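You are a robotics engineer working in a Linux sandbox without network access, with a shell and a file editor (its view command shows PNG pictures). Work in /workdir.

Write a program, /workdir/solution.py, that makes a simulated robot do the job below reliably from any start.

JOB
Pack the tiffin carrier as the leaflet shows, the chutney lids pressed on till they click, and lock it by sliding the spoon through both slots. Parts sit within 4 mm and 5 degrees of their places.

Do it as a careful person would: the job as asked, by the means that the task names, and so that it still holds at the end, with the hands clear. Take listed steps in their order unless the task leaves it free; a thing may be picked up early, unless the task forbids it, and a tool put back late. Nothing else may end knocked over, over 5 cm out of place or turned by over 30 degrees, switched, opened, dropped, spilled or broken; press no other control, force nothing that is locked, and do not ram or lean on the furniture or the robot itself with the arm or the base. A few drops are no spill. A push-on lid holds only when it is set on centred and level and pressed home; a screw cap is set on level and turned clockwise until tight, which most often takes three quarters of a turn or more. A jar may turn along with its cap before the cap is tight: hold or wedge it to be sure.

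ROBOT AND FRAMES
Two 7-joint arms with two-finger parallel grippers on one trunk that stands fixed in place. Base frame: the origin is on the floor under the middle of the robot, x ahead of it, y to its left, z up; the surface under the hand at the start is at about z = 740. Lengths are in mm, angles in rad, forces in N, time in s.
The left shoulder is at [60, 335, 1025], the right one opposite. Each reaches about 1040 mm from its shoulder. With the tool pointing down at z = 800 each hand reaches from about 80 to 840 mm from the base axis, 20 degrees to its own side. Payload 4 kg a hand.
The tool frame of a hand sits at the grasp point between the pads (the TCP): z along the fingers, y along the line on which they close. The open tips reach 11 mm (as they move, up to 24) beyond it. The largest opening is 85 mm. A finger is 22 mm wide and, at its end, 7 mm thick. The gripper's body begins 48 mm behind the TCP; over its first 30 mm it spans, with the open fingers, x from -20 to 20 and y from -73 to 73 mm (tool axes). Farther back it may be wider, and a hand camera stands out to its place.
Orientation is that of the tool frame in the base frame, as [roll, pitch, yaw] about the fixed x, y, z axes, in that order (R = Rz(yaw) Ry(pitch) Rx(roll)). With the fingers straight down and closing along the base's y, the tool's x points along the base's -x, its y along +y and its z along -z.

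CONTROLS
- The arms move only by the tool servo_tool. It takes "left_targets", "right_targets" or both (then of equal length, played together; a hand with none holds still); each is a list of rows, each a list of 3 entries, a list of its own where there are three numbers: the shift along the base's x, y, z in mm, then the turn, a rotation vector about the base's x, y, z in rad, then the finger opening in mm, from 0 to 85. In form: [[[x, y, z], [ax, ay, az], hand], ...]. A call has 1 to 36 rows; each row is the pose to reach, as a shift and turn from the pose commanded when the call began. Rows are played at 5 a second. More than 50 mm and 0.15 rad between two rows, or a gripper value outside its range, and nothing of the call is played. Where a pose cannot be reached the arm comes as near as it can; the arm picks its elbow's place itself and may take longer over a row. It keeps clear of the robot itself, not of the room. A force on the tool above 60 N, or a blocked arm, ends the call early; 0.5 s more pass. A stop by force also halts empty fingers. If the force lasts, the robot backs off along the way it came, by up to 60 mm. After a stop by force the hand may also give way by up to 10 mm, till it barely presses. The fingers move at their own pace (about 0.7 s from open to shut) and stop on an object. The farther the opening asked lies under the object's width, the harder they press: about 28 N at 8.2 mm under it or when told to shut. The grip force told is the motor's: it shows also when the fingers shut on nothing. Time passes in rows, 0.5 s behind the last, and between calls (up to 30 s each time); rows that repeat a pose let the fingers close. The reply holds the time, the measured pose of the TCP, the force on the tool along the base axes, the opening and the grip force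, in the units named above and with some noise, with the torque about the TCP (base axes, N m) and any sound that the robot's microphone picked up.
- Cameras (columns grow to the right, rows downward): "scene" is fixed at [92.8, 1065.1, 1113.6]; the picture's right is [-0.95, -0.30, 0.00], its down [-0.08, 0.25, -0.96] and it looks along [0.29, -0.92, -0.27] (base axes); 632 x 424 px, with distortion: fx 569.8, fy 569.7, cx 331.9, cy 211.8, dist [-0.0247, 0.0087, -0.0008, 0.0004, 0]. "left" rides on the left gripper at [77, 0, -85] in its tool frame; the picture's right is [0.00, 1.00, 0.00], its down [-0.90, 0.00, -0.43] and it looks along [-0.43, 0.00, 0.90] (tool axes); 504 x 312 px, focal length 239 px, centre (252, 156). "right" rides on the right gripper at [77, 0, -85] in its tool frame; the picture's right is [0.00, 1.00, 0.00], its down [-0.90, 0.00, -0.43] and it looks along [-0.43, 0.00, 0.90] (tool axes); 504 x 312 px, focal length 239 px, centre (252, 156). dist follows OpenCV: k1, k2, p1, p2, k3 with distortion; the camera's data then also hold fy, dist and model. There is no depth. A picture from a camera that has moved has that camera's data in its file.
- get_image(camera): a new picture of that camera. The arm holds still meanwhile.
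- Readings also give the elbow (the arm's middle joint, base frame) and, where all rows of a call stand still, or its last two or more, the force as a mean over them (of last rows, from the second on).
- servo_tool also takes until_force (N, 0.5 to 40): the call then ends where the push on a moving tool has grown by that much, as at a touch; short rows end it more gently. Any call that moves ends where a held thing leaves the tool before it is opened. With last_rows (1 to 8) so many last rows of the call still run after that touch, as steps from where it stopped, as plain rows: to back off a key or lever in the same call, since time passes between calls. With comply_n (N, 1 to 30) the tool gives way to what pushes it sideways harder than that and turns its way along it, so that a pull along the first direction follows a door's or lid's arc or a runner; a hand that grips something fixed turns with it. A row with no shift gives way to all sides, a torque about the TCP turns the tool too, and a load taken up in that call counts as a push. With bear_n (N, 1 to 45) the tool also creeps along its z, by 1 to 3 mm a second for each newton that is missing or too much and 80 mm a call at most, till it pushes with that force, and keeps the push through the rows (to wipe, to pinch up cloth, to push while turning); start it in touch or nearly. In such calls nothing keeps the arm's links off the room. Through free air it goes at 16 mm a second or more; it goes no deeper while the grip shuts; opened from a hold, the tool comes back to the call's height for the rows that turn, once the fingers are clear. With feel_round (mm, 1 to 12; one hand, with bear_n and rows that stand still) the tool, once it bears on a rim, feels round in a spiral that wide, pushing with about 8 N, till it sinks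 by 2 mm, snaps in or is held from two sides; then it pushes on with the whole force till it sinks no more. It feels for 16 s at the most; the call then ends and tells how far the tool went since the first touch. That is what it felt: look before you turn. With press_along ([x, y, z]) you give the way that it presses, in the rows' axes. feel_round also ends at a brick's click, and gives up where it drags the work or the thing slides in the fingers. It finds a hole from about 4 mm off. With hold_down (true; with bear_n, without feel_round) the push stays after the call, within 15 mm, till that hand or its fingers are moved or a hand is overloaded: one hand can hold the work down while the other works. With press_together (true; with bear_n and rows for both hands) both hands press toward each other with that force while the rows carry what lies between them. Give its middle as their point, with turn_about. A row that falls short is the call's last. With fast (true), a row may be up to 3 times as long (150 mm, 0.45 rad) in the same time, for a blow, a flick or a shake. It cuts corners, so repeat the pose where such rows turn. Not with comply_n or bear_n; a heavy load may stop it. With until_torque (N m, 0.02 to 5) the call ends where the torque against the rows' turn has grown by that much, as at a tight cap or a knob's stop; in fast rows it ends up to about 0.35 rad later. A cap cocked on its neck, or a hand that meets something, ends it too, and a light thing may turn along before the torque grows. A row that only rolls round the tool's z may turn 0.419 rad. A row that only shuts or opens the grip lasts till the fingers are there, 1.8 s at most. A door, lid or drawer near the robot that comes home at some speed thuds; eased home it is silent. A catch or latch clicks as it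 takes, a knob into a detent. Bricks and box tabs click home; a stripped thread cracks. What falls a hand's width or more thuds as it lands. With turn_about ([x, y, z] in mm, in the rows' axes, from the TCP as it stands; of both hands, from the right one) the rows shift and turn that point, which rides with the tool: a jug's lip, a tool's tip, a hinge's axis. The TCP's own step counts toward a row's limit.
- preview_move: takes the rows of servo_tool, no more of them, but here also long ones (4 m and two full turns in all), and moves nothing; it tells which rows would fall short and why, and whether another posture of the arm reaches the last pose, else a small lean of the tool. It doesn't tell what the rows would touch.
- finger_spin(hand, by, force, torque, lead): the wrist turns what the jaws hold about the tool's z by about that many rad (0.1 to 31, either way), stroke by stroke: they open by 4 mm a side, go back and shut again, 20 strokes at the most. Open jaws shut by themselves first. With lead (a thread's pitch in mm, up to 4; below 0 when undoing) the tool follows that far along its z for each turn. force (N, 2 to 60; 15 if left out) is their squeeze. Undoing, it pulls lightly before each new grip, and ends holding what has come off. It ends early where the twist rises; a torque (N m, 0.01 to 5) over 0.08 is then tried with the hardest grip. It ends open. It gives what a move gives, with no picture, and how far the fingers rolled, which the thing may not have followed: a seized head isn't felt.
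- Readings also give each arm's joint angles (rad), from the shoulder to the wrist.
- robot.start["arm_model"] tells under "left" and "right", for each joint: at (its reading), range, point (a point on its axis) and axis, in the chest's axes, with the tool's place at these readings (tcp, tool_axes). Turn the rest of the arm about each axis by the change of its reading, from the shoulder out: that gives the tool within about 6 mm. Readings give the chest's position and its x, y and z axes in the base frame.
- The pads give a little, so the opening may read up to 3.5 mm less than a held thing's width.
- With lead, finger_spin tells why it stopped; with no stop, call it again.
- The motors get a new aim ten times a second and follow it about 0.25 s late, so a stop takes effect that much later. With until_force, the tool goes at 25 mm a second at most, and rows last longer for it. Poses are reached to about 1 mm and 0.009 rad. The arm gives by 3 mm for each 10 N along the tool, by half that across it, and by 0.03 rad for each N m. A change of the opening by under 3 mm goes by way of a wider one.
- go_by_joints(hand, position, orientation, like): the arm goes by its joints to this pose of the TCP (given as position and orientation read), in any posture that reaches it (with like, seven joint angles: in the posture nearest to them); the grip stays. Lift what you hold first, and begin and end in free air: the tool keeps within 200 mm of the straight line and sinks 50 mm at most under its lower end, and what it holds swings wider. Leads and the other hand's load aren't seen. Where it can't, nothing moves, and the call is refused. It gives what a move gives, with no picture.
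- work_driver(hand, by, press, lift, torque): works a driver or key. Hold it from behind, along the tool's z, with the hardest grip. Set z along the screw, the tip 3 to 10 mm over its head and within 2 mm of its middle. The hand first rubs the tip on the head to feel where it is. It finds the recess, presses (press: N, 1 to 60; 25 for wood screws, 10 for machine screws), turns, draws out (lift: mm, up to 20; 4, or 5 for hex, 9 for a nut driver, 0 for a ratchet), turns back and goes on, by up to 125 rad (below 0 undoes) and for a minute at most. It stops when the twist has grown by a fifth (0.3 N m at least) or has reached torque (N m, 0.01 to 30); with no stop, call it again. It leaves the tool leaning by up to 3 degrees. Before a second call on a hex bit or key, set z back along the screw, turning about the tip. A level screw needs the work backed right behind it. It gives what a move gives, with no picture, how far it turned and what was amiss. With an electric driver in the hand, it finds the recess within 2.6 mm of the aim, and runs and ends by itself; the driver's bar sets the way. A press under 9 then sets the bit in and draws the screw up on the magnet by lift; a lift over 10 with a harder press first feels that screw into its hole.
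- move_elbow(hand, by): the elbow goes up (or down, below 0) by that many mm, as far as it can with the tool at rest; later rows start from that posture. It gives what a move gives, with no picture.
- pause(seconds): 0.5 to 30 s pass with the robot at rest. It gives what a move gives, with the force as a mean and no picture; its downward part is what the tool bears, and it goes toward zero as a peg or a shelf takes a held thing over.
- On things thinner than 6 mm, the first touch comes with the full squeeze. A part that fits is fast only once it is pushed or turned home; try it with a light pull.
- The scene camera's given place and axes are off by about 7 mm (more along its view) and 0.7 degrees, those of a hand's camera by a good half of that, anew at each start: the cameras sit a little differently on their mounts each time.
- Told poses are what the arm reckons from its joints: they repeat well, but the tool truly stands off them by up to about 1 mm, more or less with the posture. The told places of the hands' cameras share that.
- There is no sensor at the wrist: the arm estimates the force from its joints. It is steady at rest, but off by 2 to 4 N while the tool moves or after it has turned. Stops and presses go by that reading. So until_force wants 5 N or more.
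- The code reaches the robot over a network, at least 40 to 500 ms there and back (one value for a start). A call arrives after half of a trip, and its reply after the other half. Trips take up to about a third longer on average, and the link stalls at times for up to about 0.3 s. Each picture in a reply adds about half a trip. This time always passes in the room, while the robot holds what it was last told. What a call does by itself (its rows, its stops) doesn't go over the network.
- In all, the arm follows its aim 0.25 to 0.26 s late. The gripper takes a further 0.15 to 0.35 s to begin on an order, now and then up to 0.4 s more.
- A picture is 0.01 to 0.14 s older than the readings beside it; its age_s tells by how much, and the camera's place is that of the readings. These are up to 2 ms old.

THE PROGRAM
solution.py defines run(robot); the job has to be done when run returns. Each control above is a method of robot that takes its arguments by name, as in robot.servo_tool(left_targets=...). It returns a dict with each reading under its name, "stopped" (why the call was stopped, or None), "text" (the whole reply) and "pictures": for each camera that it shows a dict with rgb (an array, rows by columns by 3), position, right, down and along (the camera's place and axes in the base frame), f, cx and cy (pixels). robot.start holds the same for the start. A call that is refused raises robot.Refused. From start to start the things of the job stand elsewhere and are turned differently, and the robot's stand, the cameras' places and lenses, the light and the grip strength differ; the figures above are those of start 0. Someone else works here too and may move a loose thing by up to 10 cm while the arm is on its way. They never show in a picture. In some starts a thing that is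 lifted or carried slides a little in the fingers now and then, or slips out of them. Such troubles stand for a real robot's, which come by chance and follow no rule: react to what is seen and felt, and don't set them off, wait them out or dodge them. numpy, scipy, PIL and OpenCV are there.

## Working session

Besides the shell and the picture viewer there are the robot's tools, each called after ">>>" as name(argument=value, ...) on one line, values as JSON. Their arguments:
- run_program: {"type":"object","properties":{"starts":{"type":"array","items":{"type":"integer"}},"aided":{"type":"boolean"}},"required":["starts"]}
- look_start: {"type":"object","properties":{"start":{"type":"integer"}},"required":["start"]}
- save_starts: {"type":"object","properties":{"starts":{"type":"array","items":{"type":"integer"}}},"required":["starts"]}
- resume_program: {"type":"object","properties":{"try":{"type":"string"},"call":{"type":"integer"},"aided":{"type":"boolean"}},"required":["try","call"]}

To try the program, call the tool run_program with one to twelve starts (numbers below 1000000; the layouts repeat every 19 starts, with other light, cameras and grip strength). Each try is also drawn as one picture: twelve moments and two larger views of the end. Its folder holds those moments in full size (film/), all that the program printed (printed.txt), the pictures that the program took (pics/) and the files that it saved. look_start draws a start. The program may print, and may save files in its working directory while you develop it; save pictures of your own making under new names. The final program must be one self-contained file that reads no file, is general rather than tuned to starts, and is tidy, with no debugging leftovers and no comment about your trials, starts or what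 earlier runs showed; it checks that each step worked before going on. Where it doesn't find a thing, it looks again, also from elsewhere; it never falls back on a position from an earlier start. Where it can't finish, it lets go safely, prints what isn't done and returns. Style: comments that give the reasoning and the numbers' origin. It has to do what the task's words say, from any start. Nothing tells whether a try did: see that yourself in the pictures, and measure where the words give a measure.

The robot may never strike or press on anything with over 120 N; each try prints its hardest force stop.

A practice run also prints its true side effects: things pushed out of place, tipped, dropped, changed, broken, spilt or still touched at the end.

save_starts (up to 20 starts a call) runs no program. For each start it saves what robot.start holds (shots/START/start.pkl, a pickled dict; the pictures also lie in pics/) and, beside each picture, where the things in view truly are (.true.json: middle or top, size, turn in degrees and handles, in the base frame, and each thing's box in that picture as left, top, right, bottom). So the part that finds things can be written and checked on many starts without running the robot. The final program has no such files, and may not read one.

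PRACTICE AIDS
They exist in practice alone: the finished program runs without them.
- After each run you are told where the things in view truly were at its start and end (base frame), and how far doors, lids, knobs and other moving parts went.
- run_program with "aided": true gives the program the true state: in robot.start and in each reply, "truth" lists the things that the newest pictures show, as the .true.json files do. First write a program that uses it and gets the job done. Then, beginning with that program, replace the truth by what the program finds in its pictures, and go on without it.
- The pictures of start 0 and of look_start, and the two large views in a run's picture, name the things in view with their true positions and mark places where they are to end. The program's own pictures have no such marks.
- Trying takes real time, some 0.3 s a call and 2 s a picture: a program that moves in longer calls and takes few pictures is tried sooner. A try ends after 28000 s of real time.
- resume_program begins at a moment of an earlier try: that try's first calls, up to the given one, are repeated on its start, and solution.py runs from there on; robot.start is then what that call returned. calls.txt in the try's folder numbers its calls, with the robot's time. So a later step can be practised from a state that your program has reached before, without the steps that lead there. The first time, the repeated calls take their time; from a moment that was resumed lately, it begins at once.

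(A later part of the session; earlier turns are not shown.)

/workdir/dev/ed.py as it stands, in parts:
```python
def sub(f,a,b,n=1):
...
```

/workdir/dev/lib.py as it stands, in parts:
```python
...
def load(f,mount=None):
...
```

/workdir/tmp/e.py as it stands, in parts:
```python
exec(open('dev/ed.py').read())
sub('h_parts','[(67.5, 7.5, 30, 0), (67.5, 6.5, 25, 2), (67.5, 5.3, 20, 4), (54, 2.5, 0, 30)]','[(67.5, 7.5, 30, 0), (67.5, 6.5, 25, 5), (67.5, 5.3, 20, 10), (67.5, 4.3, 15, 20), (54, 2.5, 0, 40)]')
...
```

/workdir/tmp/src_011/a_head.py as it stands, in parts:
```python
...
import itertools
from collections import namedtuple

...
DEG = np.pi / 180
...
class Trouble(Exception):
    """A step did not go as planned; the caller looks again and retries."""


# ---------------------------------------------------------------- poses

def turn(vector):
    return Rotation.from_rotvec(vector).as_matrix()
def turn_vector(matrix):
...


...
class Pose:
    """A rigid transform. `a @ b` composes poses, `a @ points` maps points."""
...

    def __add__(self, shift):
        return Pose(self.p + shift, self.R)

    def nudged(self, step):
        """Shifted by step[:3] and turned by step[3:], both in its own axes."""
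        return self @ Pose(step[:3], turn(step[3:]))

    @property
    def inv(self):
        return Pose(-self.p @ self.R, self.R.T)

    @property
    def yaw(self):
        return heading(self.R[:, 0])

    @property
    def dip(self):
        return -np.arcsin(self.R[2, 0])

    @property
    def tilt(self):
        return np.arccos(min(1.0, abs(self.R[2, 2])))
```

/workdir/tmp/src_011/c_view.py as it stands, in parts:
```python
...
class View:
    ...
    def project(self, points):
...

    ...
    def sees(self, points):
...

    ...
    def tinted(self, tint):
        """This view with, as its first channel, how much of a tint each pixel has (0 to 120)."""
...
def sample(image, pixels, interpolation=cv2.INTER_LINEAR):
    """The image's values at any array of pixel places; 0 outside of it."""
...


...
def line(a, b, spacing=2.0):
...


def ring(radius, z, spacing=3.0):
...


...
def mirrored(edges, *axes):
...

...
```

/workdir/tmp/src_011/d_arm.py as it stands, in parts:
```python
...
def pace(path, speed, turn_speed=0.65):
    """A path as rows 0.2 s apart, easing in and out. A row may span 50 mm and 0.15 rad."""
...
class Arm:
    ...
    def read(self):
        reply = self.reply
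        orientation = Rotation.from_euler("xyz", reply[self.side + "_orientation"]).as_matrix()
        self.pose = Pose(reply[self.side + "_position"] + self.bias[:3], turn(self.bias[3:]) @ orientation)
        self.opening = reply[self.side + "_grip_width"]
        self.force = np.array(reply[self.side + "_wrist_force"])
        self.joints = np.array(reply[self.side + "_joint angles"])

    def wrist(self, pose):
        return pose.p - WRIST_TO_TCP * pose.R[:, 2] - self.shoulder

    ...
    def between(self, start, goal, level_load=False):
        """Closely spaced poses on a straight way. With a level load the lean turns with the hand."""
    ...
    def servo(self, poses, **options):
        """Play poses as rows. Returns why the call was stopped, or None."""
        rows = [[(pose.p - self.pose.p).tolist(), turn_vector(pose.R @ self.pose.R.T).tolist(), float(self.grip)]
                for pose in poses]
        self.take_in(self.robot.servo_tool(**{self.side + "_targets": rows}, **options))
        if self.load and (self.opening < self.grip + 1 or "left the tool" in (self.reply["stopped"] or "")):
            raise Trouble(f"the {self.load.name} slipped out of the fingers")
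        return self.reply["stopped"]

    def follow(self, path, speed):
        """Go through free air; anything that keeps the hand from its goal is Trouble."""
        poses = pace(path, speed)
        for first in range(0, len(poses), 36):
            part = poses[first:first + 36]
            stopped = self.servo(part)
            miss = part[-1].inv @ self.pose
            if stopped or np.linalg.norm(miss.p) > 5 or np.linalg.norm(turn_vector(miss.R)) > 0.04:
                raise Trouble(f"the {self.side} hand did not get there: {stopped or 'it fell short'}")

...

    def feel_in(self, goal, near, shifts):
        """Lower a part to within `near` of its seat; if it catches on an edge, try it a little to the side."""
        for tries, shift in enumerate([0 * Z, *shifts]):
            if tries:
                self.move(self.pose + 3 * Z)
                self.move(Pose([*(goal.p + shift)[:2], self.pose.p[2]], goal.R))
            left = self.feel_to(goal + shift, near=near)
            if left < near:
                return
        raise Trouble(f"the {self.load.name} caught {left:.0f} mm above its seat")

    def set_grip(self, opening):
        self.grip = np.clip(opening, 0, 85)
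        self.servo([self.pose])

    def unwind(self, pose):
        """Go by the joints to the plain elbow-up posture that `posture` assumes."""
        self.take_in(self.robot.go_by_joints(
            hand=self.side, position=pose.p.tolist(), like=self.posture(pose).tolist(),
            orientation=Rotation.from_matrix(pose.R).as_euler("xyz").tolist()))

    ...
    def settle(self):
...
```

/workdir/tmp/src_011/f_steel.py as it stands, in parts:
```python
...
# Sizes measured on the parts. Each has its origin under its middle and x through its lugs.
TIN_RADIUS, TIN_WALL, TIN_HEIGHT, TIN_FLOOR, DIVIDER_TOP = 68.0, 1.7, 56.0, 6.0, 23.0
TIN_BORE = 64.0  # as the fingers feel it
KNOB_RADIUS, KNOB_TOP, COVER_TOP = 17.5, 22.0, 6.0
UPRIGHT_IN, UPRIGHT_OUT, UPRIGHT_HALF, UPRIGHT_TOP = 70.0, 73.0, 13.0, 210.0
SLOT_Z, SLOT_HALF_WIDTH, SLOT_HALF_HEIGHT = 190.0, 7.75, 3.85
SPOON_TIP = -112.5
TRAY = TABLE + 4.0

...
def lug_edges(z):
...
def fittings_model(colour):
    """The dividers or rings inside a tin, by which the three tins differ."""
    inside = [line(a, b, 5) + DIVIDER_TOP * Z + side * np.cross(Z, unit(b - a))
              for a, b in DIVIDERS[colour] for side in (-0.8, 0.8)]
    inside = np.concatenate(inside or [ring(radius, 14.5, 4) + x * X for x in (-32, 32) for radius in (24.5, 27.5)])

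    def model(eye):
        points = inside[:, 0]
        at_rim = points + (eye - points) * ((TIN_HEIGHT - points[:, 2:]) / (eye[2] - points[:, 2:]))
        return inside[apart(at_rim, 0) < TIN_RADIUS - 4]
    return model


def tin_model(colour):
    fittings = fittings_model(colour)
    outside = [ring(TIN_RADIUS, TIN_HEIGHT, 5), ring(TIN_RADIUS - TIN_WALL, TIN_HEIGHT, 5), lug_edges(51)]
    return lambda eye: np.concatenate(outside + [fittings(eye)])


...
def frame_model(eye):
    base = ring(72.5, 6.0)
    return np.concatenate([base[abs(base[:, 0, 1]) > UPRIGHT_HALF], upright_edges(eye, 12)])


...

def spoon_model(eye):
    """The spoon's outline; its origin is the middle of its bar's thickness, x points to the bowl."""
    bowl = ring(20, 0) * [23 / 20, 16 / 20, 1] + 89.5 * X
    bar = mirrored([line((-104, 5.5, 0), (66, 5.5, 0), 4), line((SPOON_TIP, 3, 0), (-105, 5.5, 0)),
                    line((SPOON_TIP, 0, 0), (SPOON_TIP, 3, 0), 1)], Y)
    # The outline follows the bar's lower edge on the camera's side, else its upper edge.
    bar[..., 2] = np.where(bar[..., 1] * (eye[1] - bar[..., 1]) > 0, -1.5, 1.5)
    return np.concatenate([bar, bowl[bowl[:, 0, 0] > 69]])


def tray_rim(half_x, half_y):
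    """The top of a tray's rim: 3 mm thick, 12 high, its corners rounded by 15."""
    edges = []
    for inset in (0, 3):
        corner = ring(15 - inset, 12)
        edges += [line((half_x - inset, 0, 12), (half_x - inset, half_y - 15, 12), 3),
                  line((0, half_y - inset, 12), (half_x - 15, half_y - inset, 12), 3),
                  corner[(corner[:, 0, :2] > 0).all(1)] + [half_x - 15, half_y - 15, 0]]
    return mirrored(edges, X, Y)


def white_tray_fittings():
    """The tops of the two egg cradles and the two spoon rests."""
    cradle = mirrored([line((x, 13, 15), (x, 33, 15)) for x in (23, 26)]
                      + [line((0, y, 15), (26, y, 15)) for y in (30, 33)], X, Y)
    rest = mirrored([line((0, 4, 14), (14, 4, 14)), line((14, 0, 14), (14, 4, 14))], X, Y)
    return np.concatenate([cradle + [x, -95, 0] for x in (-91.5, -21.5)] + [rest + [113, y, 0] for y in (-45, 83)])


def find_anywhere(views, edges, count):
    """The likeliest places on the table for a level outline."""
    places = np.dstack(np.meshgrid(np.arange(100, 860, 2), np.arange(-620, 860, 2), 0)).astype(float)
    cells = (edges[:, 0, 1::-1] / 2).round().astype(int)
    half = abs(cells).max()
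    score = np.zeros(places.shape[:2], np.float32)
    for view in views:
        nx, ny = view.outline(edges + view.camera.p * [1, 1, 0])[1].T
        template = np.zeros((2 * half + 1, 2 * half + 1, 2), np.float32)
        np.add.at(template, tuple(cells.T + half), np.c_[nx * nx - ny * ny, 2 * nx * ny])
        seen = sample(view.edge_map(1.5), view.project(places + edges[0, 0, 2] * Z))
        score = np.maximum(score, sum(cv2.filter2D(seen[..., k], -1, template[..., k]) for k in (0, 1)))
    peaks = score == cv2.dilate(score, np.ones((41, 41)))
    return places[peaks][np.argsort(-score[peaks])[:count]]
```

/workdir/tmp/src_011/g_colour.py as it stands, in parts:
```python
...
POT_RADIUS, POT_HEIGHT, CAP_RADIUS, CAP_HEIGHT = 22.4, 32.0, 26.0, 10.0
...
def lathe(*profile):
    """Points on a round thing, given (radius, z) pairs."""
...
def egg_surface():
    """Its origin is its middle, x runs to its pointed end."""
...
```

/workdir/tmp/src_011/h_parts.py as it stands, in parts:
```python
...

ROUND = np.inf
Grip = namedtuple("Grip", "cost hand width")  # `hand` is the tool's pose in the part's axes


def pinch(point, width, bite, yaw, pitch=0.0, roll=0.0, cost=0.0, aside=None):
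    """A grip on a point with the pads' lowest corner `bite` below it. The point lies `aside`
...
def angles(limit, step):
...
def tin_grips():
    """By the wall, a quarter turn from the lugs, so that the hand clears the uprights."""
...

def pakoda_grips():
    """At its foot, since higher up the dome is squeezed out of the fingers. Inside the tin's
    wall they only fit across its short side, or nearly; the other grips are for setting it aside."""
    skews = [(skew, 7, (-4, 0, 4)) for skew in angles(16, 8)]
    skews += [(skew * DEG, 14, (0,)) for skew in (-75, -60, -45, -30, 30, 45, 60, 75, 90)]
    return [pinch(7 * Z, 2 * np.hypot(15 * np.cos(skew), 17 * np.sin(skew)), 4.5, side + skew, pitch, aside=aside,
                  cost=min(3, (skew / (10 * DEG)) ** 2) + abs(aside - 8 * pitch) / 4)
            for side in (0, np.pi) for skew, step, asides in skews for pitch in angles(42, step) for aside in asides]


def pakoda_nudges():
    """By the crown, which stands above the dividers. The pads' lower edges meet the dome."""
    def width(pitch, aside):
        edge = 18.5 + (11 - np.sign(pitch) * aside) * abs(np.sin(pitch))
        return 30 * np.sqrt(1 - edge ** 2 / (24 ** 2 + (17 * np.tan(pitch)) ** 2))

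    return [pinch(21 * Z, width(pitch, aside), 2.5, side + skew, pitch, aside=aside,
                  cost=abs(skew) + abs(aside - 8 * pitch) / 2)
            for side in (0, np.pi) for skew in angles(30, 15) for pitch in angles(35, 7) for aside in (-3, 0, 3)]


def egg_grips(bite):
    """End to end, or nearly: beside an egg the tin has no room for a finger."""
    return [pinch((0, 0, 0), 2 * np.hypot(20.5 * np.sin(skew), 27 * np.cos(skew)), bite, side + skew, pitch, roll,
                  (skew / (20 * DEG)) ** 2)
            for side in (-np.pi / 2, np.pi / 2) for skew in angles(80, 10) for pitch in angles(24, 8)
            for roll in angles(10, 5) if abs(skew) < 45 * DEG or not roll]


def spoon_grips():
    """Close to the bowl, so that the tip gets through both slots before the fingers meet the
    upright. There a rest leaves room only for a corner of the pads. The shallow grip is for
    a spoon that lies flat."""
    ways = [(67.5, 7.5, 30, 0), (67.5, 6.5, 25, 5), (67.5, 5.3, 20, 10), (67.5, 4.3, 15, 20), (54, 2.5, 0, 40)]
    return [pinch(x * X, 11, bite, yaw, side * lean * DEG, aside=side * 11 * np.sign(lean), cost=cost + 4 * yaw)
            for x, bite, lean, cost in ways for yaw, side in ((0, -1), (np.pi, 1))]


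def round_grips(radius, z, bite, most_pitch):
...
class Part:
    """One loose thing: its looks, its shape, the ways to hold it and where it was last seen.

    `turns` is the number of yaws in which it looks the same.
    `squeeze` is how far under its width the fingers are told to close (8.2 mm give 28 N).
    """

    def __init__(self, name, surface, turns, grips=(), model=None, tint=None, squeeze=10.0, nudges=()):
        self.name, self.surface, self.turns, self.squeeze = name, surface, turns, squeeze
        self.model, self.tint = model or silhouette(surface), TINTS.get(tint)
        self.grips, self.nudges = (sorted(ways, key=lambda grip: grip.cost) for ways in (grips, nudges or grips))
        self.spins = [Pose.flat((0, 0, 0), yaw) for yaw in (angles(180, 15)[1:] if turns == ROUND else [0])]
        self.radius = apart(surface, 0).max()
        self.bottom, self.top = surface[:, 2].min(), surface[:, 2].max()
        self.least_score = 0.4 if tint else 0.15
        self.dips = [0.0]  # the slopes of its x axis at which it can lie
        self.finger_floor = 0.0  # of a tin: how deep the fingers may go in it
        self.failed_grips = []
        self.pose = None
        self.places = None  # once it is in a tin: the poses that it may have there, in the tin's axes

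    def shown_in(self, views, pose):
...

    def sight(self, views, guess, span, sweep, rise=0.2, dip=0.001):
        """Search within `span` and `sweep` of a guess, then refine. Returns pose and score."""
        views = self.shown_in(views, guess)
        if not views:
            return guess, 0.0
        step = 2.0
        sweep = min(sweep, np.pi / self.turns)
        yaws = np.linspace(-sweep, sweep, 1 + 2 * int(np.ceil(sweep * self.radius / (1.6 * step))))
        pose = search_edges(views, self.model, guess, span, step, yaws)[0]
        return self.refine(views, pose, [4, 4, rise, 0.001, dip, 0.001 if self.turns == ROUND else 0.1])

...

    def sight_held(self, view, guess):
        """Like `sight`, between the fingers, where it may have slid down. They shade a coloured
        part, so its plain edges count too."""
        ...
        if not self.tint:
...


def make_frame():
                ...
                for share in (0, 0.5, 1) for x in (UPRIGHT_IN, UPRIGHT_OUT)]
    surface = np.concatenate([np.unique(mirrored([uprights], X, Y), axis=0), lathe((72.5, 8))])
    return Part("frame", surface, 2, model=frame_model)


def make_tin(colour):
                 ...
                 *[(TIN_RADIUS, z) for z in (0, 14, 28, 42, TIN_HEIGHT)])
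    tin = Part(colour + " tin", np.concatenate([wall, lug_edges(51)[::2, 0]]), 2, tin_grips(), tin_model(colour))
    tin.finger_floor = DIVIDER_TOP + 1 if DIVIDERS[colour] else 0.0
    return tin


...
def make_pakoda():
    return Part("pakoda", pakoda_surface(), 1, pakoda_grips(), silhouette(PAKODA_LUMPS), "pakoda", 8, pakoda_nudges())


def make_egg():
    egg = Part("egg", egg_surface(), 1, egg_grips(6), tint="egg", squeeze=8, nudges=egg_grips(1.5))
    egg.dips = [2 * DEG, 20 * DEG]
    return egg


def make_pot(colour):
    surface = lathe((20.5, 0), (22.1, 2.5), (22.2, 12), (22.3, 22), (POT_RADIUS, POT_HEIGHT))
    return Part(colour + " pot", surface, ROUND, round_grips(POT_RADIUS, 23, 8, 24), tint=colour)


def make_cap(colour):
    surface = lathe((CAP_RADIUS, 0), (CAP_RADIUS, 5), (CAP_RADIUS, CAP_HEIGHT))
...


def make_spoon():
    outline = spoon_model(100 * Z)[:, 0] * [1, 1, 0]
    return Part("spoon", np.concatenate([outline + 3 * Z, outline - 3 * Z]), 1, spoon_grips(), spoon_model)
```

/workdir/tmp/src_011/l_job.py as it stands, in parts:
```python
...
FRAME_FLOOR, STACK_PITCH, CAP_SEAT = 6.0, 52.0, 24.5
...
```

```bash
cd /workdir && cat dev/ed.py && python - <<'E'
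exec(open('dev/ed.py').read())
# ---- a_head
sub('src/a_head.py','''    """A step did not go as planned; the caller looks again and retries."""
''','''    """A step did not go as planned; the caller looks again and retries."""


class Slipped(Trouble):
    """The held part has left the fingers."""
''')
sub('src/a_head.py','from collections import namedtuple','from collections import Counter, namedtuple')
sub('src/a_head.py','''    def nudged(self, step):''','''    def at_height(self, z):
        return Pose([*self.p[:2], z], self.R)

    def nudged(self, step):''')
# ---- d_arm
f='src/d_arm.py'
sub(f,'''        self.force = np.array(reply[self.side + "_wrist_force"])
''','''        self.squeeze = reply[self.side + "_gripper_force"]
''')
sub(f,'''    def wrist(self, pose):''','''    @property
    def holding(self):
        """The motor's force also shows when the fingers are shut on nothing."""
        return self.squeeze > 2 and self.opening > 2

    def is_at(self, pose):
        miss = pose.inv @ self.pose
        return np.linalg.norm(miss.p) < 4 and np.linalg.norm(turn_vector(miss.R)) < 0.04

    def wrist(self, pose):''')
sub(f,'''        if self.load and (self.opening < self.grip + 1 or "left the tool" in (self.reply["stopped"] or "")):
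            raise Trouble(''','''        if self.load and (not self.holding or "left the tool" in (self.reply["stopped"] or "")):
            part = self.unload()
            raise Slipped(''')
sub(f,'''f"the {self.load.name} slipped''','''f"the {part.name} slipped''')
sub(f,'''    def follow(self, path, speed):''','''    def unload(self):
        part, part.pose = self.load, self.pose @ self.held
        self.load = self.held = None
        return part

    def follow(self, path, speed):''')
sub(f,'''            part = poses[first:first + 36]
            stopped = self.servo(part)
            miss = part[-1].inv @ self.pose
            if stopped or np.linalg.norm(miss.p) > 5 or np.linalg.norm(turn_vector(miss.R)) > 0.04:
''','''            leg = poses[first:first + 36]
            stopped = self.servo(leg)
            if not stopped and not self.is_at(leg[-1]):
                # Rows count from the commanded pose, from which a contact may have held the hand back.
                self.settle()
                stopped = self.servo(pace([self.pose, leg[-1]], speed)[:36])
            if stopped or not self.is_at(leg[-1]):
''')
between(f,'    def feel_in(','    def set_grip(','')
sub(f,'''    def unwind(self, pose):''','''    def close_on(self, width, force):
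        """Shut on a thing with about this force: each mm under its width gives some 3 N."""
        self.set_grip(width - force / 3)
        if self.squeeze < force / 2:
            self.set_grip(self.grip - 3)

    def unwind(self, pose):''')
# ---- f_steel
f='src/f_steel.py'
sub(f,'''TIN_RADIUS, TIN_WALL, TIN_HEIGHT, TIN_FLOOR, DIVIDER_TOP = 68.0, 1.7, 56.0, 6.0, 23.0
''','''TIN_RADIUS, TIN_HEIGHT, TIN_FLOOR, DIVIDER_TOP, LUG_TOP = 68.0, 56.0, 6.0, 20.5, 49.0
RIM_RADIUS, RIM_Z = 67.0, 55.0  # of the bright line that the rounded rim shows
''')
sub(f,'''SLOT_Z, SLOT_HALF_WIDTH, SLOT_HALF_HEIGHT = 190.0, 7.75, 3.85
SPOON_TIP = -112.5
''','''FOOT_RADIUS, FRAME_FLOOR = 72.5, 6.0
SLOT_Z, SLOT_HALF_WIDTH, SLOT_HALF_HEIGHT = 189.5, 8.0, 3.75
SPOON_TIP, BAR_HALF_WIDTH, BAR_HALF_HEIGHT = -112.5, 5.5, 1.5
BOWL_X, BOWL_LENGTH, BOWL_WIDTH = 89.5, 46.0, 32.0
''')
sub(f,'ring(radius, 14.5, 4)','ring(radius, 13.5, 4)')
sub(f,'''    outside = [ring(TIN_RADIUS, TIN_HEIGHT, 5), ring(TIN_RADIUS - TIN_WALL, TIN_HEIGHT, 5), lug_edges(51)]''','''    outside = [ring(RIM_RADIUS + 0.7, RIM_Z, 5), ring(RIM_RADIUS - 0.8, RIM_Z, 5), lug_edges(LUG_TOP)]''')
sub(f,'ring(72.5, 6.0)','ring(FOOT_RADIUS, FRAME_FLOOR)')
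between(f,'def spoon_model(','def tray_rim(','''def bowl_rim():
    """The rim of the spoon's bowl round its own middle, but for where the bar joins it."""
    rim = ring(BOWL_WIDTH / 2, BAR_HALF_HEIGHT, 1.5) * [BOWL_LENGTH / BOWL_WIDTH, 1, 1]
    return rim[rim[:, 0, 0] > -20.5]


def spoon_model(eye):
    """The spoon from above; its origin lies on its bar's axis, x points to the bowl."""
    corners = [(66, BAR_HALF_WIDTH), (-105, BAR_HALF_WIDTH), (SPOON_TIP, 3), (SPOON_TIP, 0)]
    bar = [line((*a, 1), (*b, 1), spacing) for a, b, spacing in zip(corners, corners[1:], (6, 2, 1))]
    return np.concatenate([mirrored(bar, Y), bowl_rim() + BOWL_X * X])


''')
between(f,'def white_tray_fittings(','def find_anywhere(','''def egg_cradles():
    """Their tops, in the white tray's axes."""
    cradle = mirrored([line((x, 13, 15), (x, 33, 15)) for x in (23, 26)]
                      + [line((0, y, 15), (26, y, 15)) for y in (30, 33)], X, Y)
    return np.concatenate([cradle + [x, -95, 0] for x in (-91.5, -21.5)])


def spoon_rests():
    rest = mirrored([line((0, 4, 18), (14, 4, 18)), line((14, 0, 18), (14, 4, 18))], X, Y)
    return np.concatenate([rest + [113, y, 0] for y in (-45, 83)])


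''')
# ---- h_parts
f='src/h_parts.py'
between(f,'def pakoda_grips(','def egg_grips(','''def pakoda_grips():
    """The fingers can't go below the dividers, and the farther a pakoda drops the more it hops
    aside. So the pads' lower edges take the dome as high as friction holds it, and stay as level
    as they can. Inside the tin's wall they only fit across its short side, or nearly; the other
    grips are for setting it aside."""
    ways = [(skew, pitch, aside, lower) for skew in angles(15, 5) for lower in (0, 2.5) for aside in (-6, -3, 0, 3, 6)
            for pitch in np.array([-40, -30, -22, -15, -10, -5, 0, 5, 10, 15, 22, 30, 40]) * DEG]
    ways += [(skew * DEG, pitch, aside, 1) for skew in (-75, -60, -45, -30, 30, 45, 60, 75, 90)
             for aside in (-5, 0, 5) for pitch in angles(30, 15)]
    grips = []
    for (skew, pitch, aside, lower), side in itertools.product(ways, (0, np.pi)):
        z = 10.5 - lower - 7 * max(0, abs(pitch) - 15 * DEG)
        bite = (11 - np.sign(pitch) * aside) * abs(np.sin(pitch))
        width = 2 * np.hypot(15 * np.cos(skew), 17 * np.sin(skew)) * np.sqrt(1 - (z / 24.5) ** 2)
        if z - bite > 1.5:
            grips.append(pinch(z * Z, width, bite, side + skew, pitch, aside=aside,
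                               cost=min(3, (skew / (10 * DEG)) ** 2) + (aside / 5) ** 2 + (bite + lower) / 2))
    return grips


def pakoda_shoves():
    """Where the fingers start to push a crown along x: shut behind it, or open astride it."""
    z, reach = FINGER_FLOOR - TIN_FLOOR, CROWN_RADIUS + SHOVE_PLAY
    ways = [(0, np.pi / 2, 2 * reach), (-reach - 7.5, np.pi / 2, 0.0), (-reach - 11, 0, 0.0)]
    return [pinch((x, y, z), width, 0, yaw + side, cost=abs(y) / 4)
            for x, yaw, width in ways for side in (0, np.pi) for y in (-7, -3.5, 0, 3.5, 7) if yaw or abs(y) < 5]


''')
sub(f,'''ROUND = np.inf
''','''ROUND = np.inf
FINGER_FLOOR = DIVIDER_TOP + 1  # how deep the fingers may go in a tin with dividers
CROWN_RADIUS, SHOVE_PLAY = 11.5, 3.5  # a pakoda's radius at that height, and a pushing finger's run-up
''')
sub(f,'''    ways = [(67.5, 7.5, 30, 0), (67.5, 6.5, 25, 5), (67.5, 5.3, 20, 10), (67.5, 4.3, 15, 20), (54, 2.5, 0, 40)]
    return [pinch(x * X, 11, bite, yaw, side * lean * DEG, aside=side * 11 * np.sign(lean), cost=cost + 4 * yaw)
''','''    ways = [(67.5, 8, 30, 0), (67.5, 7, 25, 5), (67.5, 6, 20, 10), (67.5, 4.8, 15, 20), (54, 3, 0, 60)]
    return [pinch(x * X, 2 * BAR_HALF_WIDTH, bite, yaw, side * lean * DEG, aside=side * 11 * np.sign(lean),
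                  cost=cost + 4 * yaw)
''')
sub(f,'''    `squeeze` is how far under its width the fingers are told to close (8.2 mm give 28 N).
''','''    `nudges` are the grips by which it can be slid about in its tin.
    `squeeze` is the force of the grip; food gets half of the gripper's.
''')
sub(f,'squeeze=10.0','squeeze=30.0')
sub(f,'(grips, nudges or grips)','(grips, nudges)')
sub(f,'''        self.dips = [0.0]  # the slopes of its x axis at which it can lie
        self.finger_floor = 0.0  # of a tin: how deep the fingers may go in it
        self.failed_grips = []
        self.pose = None
        self.places = None  # once it is in a tin: the poses that it may have there, in the tin's axes
''','''        self.finger_floor = 0.0
        self.failed_grips = []
        self.pose = None
''')
sub(f,'''span, sweep, rise=0.2, dip=0.001):''','''span, sweep, rise=0.2):''')
sub(f,'''[4, 4, rise, 0.001, dip, ''','''[4, 4, rise, 0.001, 0.001, ''')
sub(f,'''    def sight_held(self, view, guess):''','''    def colouring(self, view, pose):
        """The share of its middle that has its tint, were it at this pose."""
        points = pose @ lathe(*[(share * self.radius, 0.75 * self.top) for share in (0.2, 0.35, 0.5)])
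        seen = sample(view.tinted(self.tint).rgb[..., 0], view.project(points))[view.sees(points)]
        return (seen > 50).sum() / max(len(seen), 1)

    def sight_held(self, view, guess):''')
sub(f,'lathe((72.5, 8))','lathe((FOOT_RADIUS, 8))')
sub(f,'''    tin = Part(colour + " tin", np.concatenate([wall, lug_edges(51)[::2, 0]]), 2, tin_grips(), tin_model(colour))
    tin.finger_floor = DIVIDER_TOP + 1 if''','''    surface = np.concatenate([wall, lug_edges(LUG_TOP)[::2, 0]])
    tin = Part(colour + " tin", surface, 2, tin_grips(), tin_model(colour))
    tin.finger_floor = FINGER_FLOOR if''')
sub(f,'"pakoda", 8, pakoda_nudges())','"pakoda", squeeze=14)')
between(f,'def make_egg(','def make_cap(','''def make_egg():
    return Part("egg", egg_surface(), 1, egg_grips(6), tint="egg", squeeze=14, nudges=egg_grips(2))


def make_pot(colour):
    surface = lathe((20.5, 0), (22.1, 2.5), (22.2, 12), (22.3, 22), (POT_RADIUS, POT_HEIGHT))
    grips = round_grips(POT_RADIUS, 23, 8, 24)
    return Part(colour + " pot", surface, ROUND, grips, tint=colour, squeeze=18, nudges=grips)


''')
between(f,'def make_spoon(',None,'') if 0 else None
sub(f,'''    return Part("spoon", np.concatenate([outline + 3 * Z, outline - 3 * Z]), 1, spoon_grips(), spoon_model)''','''    surface = [outline + BAR_HALF_HEIGHT * Z, outline - BAR_HALF_HEIGHT * Z, [(BOWL_X, 0, -6.5)]]
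    return Part("spoon", np.concatenate(surface), 1, spoon_grips(), spoon_model)''')
E
grep -n "def egg_grips" -B3 src/h_parts.py; grep -n "def tray_rim" -B4 src/f_steel.py; grep -n "def set_grip" -B4 src/d_arm.py
```

```text
def sub(f,a,b,n=1):
    f='/workdir/src/'+f+'.py';s=open(f).read();assert a in s,(f,a);open(f,'w').write(s.replace(a,b) if n==0 else s.replace(a,b,n))
def between(f,a,b,new):
    f='/workdir/src/'+f+'.py';s=open(f).read();i=s.index(a);j=s.index(b,i) if b else len(s);open(f,'w').write(s[:i]+new+s[j:])
46-            for side in (0, np.pi) for skew in angles(30, 15) for pitch in angles(35, 7) for aside in (-3, 0, 3)]
47-
48-
49:def egg_grips(bite):
78-    bar[..., 2] = np.where(bar[..., 1] * (eye[1] - bar[..., 1]) > 0, -1.5, 1.5)
79-    return np.concatenate([bar, bowl[bowl[:, 0, 0] > 69]])
80-
81-
82:def tray_rim(half_x, half_y):
158-            if left < near:
159-                return
160-        raise Trouble(f"the {self.load.name} caught {left:.0f} mm above its seat")
161-
162:    def set_grip(self, opening):Traceback (most recent call last):
  File "<stdin>", line 3, in <module>
  File "<string>", line 2, in sub
FileNotFoundError: [Errno 2] No such file or directory: '/workdir/src/src/a_head.py.py'
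```

```bash
cd /workdir && ls && wc -l src/*.py dev/*.py && cat src/a_head.py src/b_shapes.py src/c_view.py
```

```text
dev
pics
runs
shots
solution.py
src
start0
tmp
    95 src/a_head.py
    55 src/b_shapes.py
   205 src/c_view.py
   192 src/d_arm.py
   104 src/e_calibrate.py
   116 src/f_steel.py
    48 src/g_colour.py
   174 src/h_parts.py
   172 src/i_bench.py
   115 src/j_plan.py
   220 src/k_hands.py
    96 src/k_threader.py
   222 src/l_job.py
    45 dev/ba0.py
    28 dev/ba1.py
    48 dev/ba2.py
    46 dev/base.py
    16 dev/e1.py
    30 dev/e2.py
    44 dev/e3.py
    23 dev/e4.py
    13 dev/e5.py
    31 dev/e6.py
     4 dev/ed.py
    40 dev/geo.py
   102 dev/hooks.py
     2 dev/layouts.py
    61 dev/lib.py
    17 dev/m1.py
     8 dev/m2.py
     8 dev/m3.py
     9 dev/m4.py
     6 dev/m5.py
    15 dev/montage.py
    10 dev/pv.py
     6 dev/resume.py
    22 dev/t10.py
     5 dev/t11.py
    16 dev/t12.py
    61 dev/t13.py
    11 dev/t14.py
    20 dev/t15.py
    58 dev/t16.py
    23 dev/t17.py
    16 dev/t18.py
    17 dev/t19.py
    16 dev/t20.py
    12 dev/t21.py
    30 dev/t22.py
    15 dev/t23.py
    16 dev/t24.py
    18 dev/t25.py
    29 dev/t26.py
     5 dev/t3.py
    13 dev/t4.py
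    17 dev/t5.py
     9 dev/t6.py
    25 dev/t7.py
    17 dev/t8.py
    11 dev/t9.py
    11 dev/t_cal.py
    12 dev/t_pad.py
    27 dev/t_pad2.py
    24 dev/x1.py
     5 dev/x2.py
    44 dev/x3.py
  3031 total
"""Pack the tiffin carrier as its leaflet shows and lock it with the spoon.

Lengths are in mm, angles in rad, forces in N.
"""
import copy
import functools
import itertools
from collections import namedtuple

import cv2
import numpy as np
from scipy.ndimage import maximum_filter1d
from scipy.optimize import least_squares
from scipy.spatial.transform import Rotation, Slerp

X, Y, Z = np.eye(3)
DEG = np.pi / 180
TABLE = 740.0


class Trouble(Exception):
    """A step did not go as planned; the caller looks again and retries."""


# ---------------------------------------------------------------- poses

def turn(vector):
    return Rotation.from_rotvec(vector).as_matrix()


def turn_vector(matrix):
    return Rotation.from_matrix(matrix).as_rotvec()


def unit(v):
    return v / (np.linalg.norm(v, axis=-1, keepdims=True) + 1e-12)


def heading(v):
    return np.arctan2(v[1], v[0])


def level(angle):
    """The level unit vector with this heading."""
    return np.array([np.cos(angle), np.sin(angle), 0.0])


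def wrap(angle, period=2 * np.pi):
    return (angle + period / 2) % period - period / 2


def apart(a, b):
    """Distance as seen from above."""
    return np.linalg.norm((np.asarray(a) - b)[..., :2], axis=-1)


class Pose:
    """A rigid transform. `a @ b` composes poses, `a @ points` maps points."""

    def __init__(self, p=(0, 0, 0), R=np.eye(3)):
        self.p, self.R = np.array(p, float), np.array(R, float)

    @staticmethod
    def flat(p, yaw=0.0, dip=0.0):
        return Pose(p, turn(Z * yaw) @ turn(Y * dip))

    def __matmul__(self, other):
        if isinstance(other, Pose):
            return Pose(self @ other.p, self.R @ other.R)
        return np.asarray(other, float) @ self.R.T + self.p

    def __add__(self, shift):
        return Pose(self.p + shift, self.R)

    def nudged(self, step):
        """Shifted by step[:3] and turned by step[3:], both in its own axes."""
        return self @ Pose(step[:3], turn(step[3:]))

    @property
    def inv(self):
        return Pose(-self.p @ self.R, self.R.T)

    @property
    def yaw(self):
        return heading(self.R[:, 0])

    @property
    def dip(self):
        return -np.arcsin(self.R[2, 0])

    @property
    def tilt(self):
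        return np.arccos(min(1.0, abs(self.R[2, 2])))


# ---------------------------------------------------------------- the hand's shape

def tip_reach(opening):
    """How far the tips stand beyond the TCP. They swing on 57 mm links: 11 mm open, 24 shut."""
    return np.sqrt(57.0 ** 2 - (opening / 2 - 6.0) ** 2) - 32.7


@functools.lru_cache(256)
def finger_boxes(opening):
    """Both fingers as (low, high) corners in tool axes, measured with the other hand's camera."""
    half, tip = opening / 2, tip_reach(opening)
    boxes = [((-11, half, tip - 38), (11, half + 7.5, tip)),                # pad
             ((-8, half, tip - 38), (8, half + 13.5, tip - 6.5)),           # its backing
             ((-14, half, tip - 44), (14, half + 18, tip - 38))]            # its joint
    for share in (0.25, 0.5, 0.75, 1.0):                                    # the slanting links
        out = half + 30 + share * max(37 - half, 0)
        bottom = tip - 43 + (share - 0.25) * (-25 - tip)
        thick = 14 if share == 0.25 else 19.5
        boxes.append(((-thick, min(half, 25), -92), (thick, out, bottom)))
    boxes = np.array(boxes, float)
    return np.concatenate([boxes, np.sort(boxes * [1, -1, 1], axis=1)])


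BODY_BOXES = np.array([((-21, -42, -100), (21, 42, -47)),       # palm
                       ((-30, -40, -100), (30, 40, -78)),
                       ((-57, -14, -122), (-30, 14, -82)),      # plug
                       ((63, -15, -116), (100, 15, -82)),       # camera
                       ((30, -15, -128), (70, 15, -104)),       # its bracket
                       ((0, -47, -175), (78, 47, -137)),        # the wrist's sensor housing
                       ((-55, -55, -370), (55, 55, -245))], float)  # wrist joint
WRIST_RADIUS = 39.0  # from 100 mm behind the TCP


@functools.lru_cache(256)
def hand_points(opening):
    """Corners and midpoints of all the hand's boxes."""
    boxes = np.concatenate([finger_boxes(opening), BODY_BOXES])
    shares = np.array(list(itertools.product((0, 0.5, 1), repeat=3)))
    return (boxes[:, :1] + shares * (boxes[:, 1:] - boxes[:, :1])).reshape(-1, 3)


def lowest(hand, opening):
    return (hand @ hand_points(opening))[:, 2].min()


def clearance(pose, opening, points, enough=12.0):
    """The least distance between the hand and any of the points."""
    local = pose.inv @ points
    local = local[(abs(local - [20, 0, -170]) < np.add([80, 73, 195], enough)).all(1)]
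    boxes = np.concatenate([finger_boxes(opening), BODY_BOXES])[:, :, None]
    gaps = np.linalg.norm(np.maximum(np.maximum(boxes[:, 0] - local, local - boxes[:, 1]), 0), axis=2)
    wrist = np.maximum(apart(local, 0) - WRIST_RADIUS, local[:, 2] + 100)
    return min(gaps.min(initial=enough), wrist.min(initial=enough))


# ---------------------------------------------------------------- pictures

# The hand camera's nominal mount (right, down, along in tool axes).
CAMERA_TILT = 25.5 * DEG
MOUNT = Pose([77, 0, -85], turn(-CAMERA_TILT * Y) @ turn(90 * DEG * Z))


class View:
    """One hand camera picture, with the hand's pose and opening."""

    def __init__(self, picture, opening, mount):
        self.rgb = np.asarray(picture["rgb"], np.float32)
        self.f = picture["f"]
        # The stated centre counts from the pixel's corner, arrays from its middle.
        self.centre = np.array([picture["cx"], picture["cy"]]) - 0.5
        axes = np.transpose([picture["right"], picture["down"], picture["along"]])
        self.tool = Pose(picture["position"], turn(turn_vector(axes))) @ MOUNT.inv
        self.opening = opening
        self.edge_maps, self.tints = {}, {}
        self.remount(mount)

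    def remount(self, mount):
        self.camera = self.tool @ mount
        self.clear = np.ones(self.rgb.shape[:2], np.uint8)
        for low, high in finger_boxes(self.opening):
            self.clear &= 1 - self.covered(self.tool @ list(itertools.product(*zip(low, high))))

    def covered(self, points):
        """A mask of the pixels that a convex thing covers."""
        hull = cv2.convexHull(np.clip(self.project(points), -9999, 9999).round().astype(np.int32))
        return cv2.polylines(cv2.fillConvexPoly(np.zeros_like(self.clear), hull, 1), [hull], True, 1, 3)

    def only(self, clear):
        twin = copy.copy(self)
        twin.clear, twin.edge_maps, twin.tints = self.clear & clear, {}, {}
        return twin

    def past(self, points):
        """This view without the pixels that a held thing covers."""
        return self.only(1 - self.covered(points))

    def through(self, points):
        """What this view shows through an opening."""
        return self.only(self.covered(points))

    def project(self, points):
        local = self.camera.inv @ points
        return local[..., :2] / np.maximum(local[..., 2:], 1.0) * self.f + self.centre

    def rays(self, pixels):
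        slopes = (np.asarray(pixels, float) - self.centre) / self.f
        return np.concatenate([slopes, np.ones_like(slopes[..., :1])], -1) @ self.camera.R.T

    def on_plane(self, pixels, point, normal=Z):
        rays = self.rays(pixels)
        return self.camera.p + rays * ((point - self.camera.p) @ normal / (rays @ normal))[..., None]

    def sees(self, points):
        return sample(self.clear, self.project(points), cv2.INTER_NEAREST) > 0

    def chroma(self):
        """Log ratios red/green and green/blue, less those of the greyish background."""
        ratios = -np.diff(np.log(cv2.GaussianBlur(self.rgb, (0, 0), 0.6) + 8), axis=2)
        cast = np.median(ratios[(abs(ratios).max(2) < 0.25) & (self.clear > 0)], axis=0)
        return ratios - np.clip(cast, -0.08, 0.08)

    def tinted(self, tint):
        """This view with, as its first channel, how much of a tint each pixel has (0 to 120)."""
        if tint not in self.tints:
            share = self.chroma @ [1, 1j] / complex(*tint)
            amount = np.clip(share.real, 0, 1) * np.clip((38 - abs(np.angle(share, deg=True))) / 12, 0, 1)
            amount *= self.rgb.max(2) > 30
            near = cv2.blur(cv2.dilate(amount, np.ones((7, 7))), (3, 3))
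            twin = self.tints[tint] = copy.copy(self)
            twin.rgb = np.dstack([120 * amount, 0.25 * self.rgb * near[..., None]]).astype(np.float32)
            twin.edge_maps = {}
        return self.tints[tint]

    def edge_map(self, blur):
        """Edge direction as (cos, sin) of its doubled angle, so that dark-to-light and
        light-to-dark count alike: polished steel shows either. Strong edges saturate."""
        if blur not in self.edge_maps:
            smooth = cv2.GaussianBlur(self.rgb, (0, 0), 0.7)
            gx, gy = (cv2.Sobel(smooth, -1, *order, scale=1 / 8) for order in ((1, 0), (0, 1)))
            power = (gx * gx + gy * gy).mean(2) + 5.0 ** 2
            field = np.dstack([(gx * gx - gy * gy).mean(2), (2 * gx * gy).mean(2)]) / power[..., None]
            self.edge_maps[blur] = cv2.GaussianBlur(field * self.clear[..., None], (0, 0), blur)
        return self.edge_maps[blur]

    def outline(self, edges):
        """Pixels of an edge model's points, and the normals to the edges there."""
        ends = self.project(edges)
        along = unit(ends[..., 1, :] - ends[..., 0, :])
        return ends[..., 0, :], along[..., ::-1] * [-1, 1]

    def find_edges(self, pixels, normals, reach):
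        """How far along each normal the clearest edge within reach lies, and its weight."""
        steps = np.arange(-reach - 1, reach + 1.01, 0.25)
        line = pixels[:, None] + normals[:, None] * steps[:, None]
        side = normals[:, None, ::-1] * [-1, 1]
        profile = sum(sample(self.rgb, line + side * k, cv2.INTER_CUBIC) for k in (-1, 0, 1)) / 3
        contrast = np.linalg.norm(profile[:, 4:] - profile[:, :-4], axis=2)
        steps = steps[2:-2]
        before, here, after = contrast[:, :-2], contrast[:, 1:-1], contrast[:, 2:]
        peaks = here * (here >= before) * (here > after)
        best = (np.sqrt(peaks) * np.exp(-0.5 * (steps[1:-1] / reach) ** 2)).argmax(1)
        before, here, after, peak = (a[np.arange(len(best)), best] for a in (before, here, after, peaks))
        gap = steps[1:-1][best] + 0.125 * np.clip((after - before) / (2 * here - before - after + 1e-6), -1, 1)
        visible = sample(self.clear, line[:, [0, -1]], cv2.INTER_NEAREST).all(1)
        return gap, visible * peak ** 2 / (peak ** 2 + 12.0 ** 2)


def sample(image, pixels, interpolation=cv2.INTER_LINEAR):
    """The image's values at any array of pixel places; 0 outside of it."""
    flat = np.clip(pixels, -999, 9999).astype(np.float32).reshape(-1, 2)
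    grid = np.pad(flat, ((0, -len(flat) % 256 + 256), (0, 0))).reshape(-1, 256, 2)
    values = cv2.remap(image, grid, None, interpolation)
    return values.reshape(-1, *image.shape[2:])[:len(flat)].reshape(np.shape(pixels)[:-1] + image.shape[2:])


# An edge model is an array (n, 2, 3): points on a thing's edges, each with a
# second point 1 mm farther along that edge.

def line(a, b, spacing=2.0):
    a, b = np.array(a, float), np.array(b, float)
    count = max(2, round(np.linalg.norm(b - a) / spacing))
    points = a + (b - a) * ((np.arange(count) + 0.5) / count)[:, None]
    return np.stack([points, points + unit(b - a)], 1)


def ring(radius, z, spacing=3.0):
    angles = np.linspace(0, 2 * np.pi, max(6, round(2 * np.pi * radius / spacing)), endpoint=False)
    out = np.stack([np.cos(angles), np.sin(angles), 0 * angles], 1)
    return np.stack([out * radius, out * radius + np.cross(Z, out)], 1) + Z * z


def silhouette(points):
    """The edge model of a convex thing, given points all over its surface."""
    def model(eye):
        axes = np.linalg.svd((points.mean(0) - eye)[None])[2]
        local = (points - eye) @ axes.T
        flat = (local[:, 1:] / local[:, :1] * np.linalg.norm(eye)).astype(np.float32)
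        loop = cv2.convexHull(flat, returnPoints=False).ravel()
        loop = np.r_[loop, loop[0]]
        way = np.r_[0, np.linalg.norm(np.diff(flat[loop], axis=0), axis=1).cumsum()]
        at = np.linspace(0, way[-1], 64, endpoint=False)[:, None] + [0, 1]
        return np.dstack([np.interp(at % way[-1], way, column) for column in points[loop].T])
    return model


def mirrored(edges, *axes):
    edges = np.concatenate(edges)
    for axis in axes:
        edges = np.concatenate([edges, edges * (1 - 2 * axis)])
    return edges


def search_edges(views, model, guess, span, step, yaws=(0.0,), blur=1.5):
    """The pose, on a level grid round the guess, at which a model best covers the edges seen."""
    ticks = np.arange(-span, span + 0.01, step)
    shifts = np.array([[x, y, 0] for x in ticks for y in ticks])
    best = (-np.inf, guess)
    for yaw in yaws:
        pose = Pose(guess.p, turn(Z * yaw) @ guess.R)
        score = 0
        for view in views:
            edges = pose @ model(pose.inv @ view.camera.p)
            nx, ny = view.outline(edges)[1].T
            seen = sample(view.edge_map(blur), view.project(edges[:, 0] + shifts[:, None]))
            score = score + (seen[..., 0] * (nx * nx - ny * ny) + seen[..., 1] * 2 * nx * ny).mean(1)
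        if score.max() > best[0]:
            best = (score.max(), pose + shifts[score.argmax()])
    return best[1], best[0] / len(views)


def fit_edges(views, model, guess, slack, reaches=(3, 2, 1.5, 1.5)):
    """Refine a pose until the model lies on the edges seen.

    `model(eye)` gives the edges that show from a camera place in the thing's own axes.
    `slack` tells how far the guess may be off along and about those axes.
    """
    slack, state = np.array(slack, float), np.zeros(6)
    for reach in reaches:
        pose = guess.nudged(state * slack)
        found = []
        for view in views:
            edges = model(pose.inv @ view.camera.p)
            pixels, normals = view.outline(pose @ edges)
            moved = [view.project(guess.nudged((state + 0.01 * e) * slack) @ edges[:, 0]) for e in np.eye(6)]
            slopes = ((np.array(moved) - pixels) * normals).sum(2).T / 0.01
            found.append((slopes, *view.find_edges(pixels, normals, reach)))
        slopes, gaps, weights = (np.concatenate(column) for column in zip(*found))
        change = np.zeros(6)
        for scale in np.geomspace(reach, reach / 3, 5):  # Cauchy weights drop stray edges
            trust = weights / (1 + ((gaps - slopes @ change) / scale) ** 2)
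            change = np.linalg.solve((slopes.T * trust) @ slopes + np.eye(6), (slopes.T * trust) @ gaps - state)
        state += change
    return guess.nudged(state * slack)


def score_of(sighting):
    return sighting[1]
```

```bash
cd /workdir && ls -t /tmp/bash_jobs.$UID/ | head -8; for d in $(ls -t /tmp/bash_jobs.$UID/ | head -6); do echo $d; ls -la /tmp/bash_jobs.$UID/$d; done
```

```text
fff4693a9fb0
fff4693a9fb0
total 20
drwx------ 2 agent agent 4096 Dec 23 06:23 .
drwx------ 3 agent agent 4096 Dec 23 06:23 ..
-rw-r--r-- 1 agent agent    5 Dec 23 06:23 pid
-rw-r--r-- 1 agent agent    0 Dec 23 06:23 stderr
-rw-r--r-- 1 agent agent   26 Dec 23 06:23 stdout
-rw-r--r-- 1 agent agent  312 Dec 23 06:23 waiter
```

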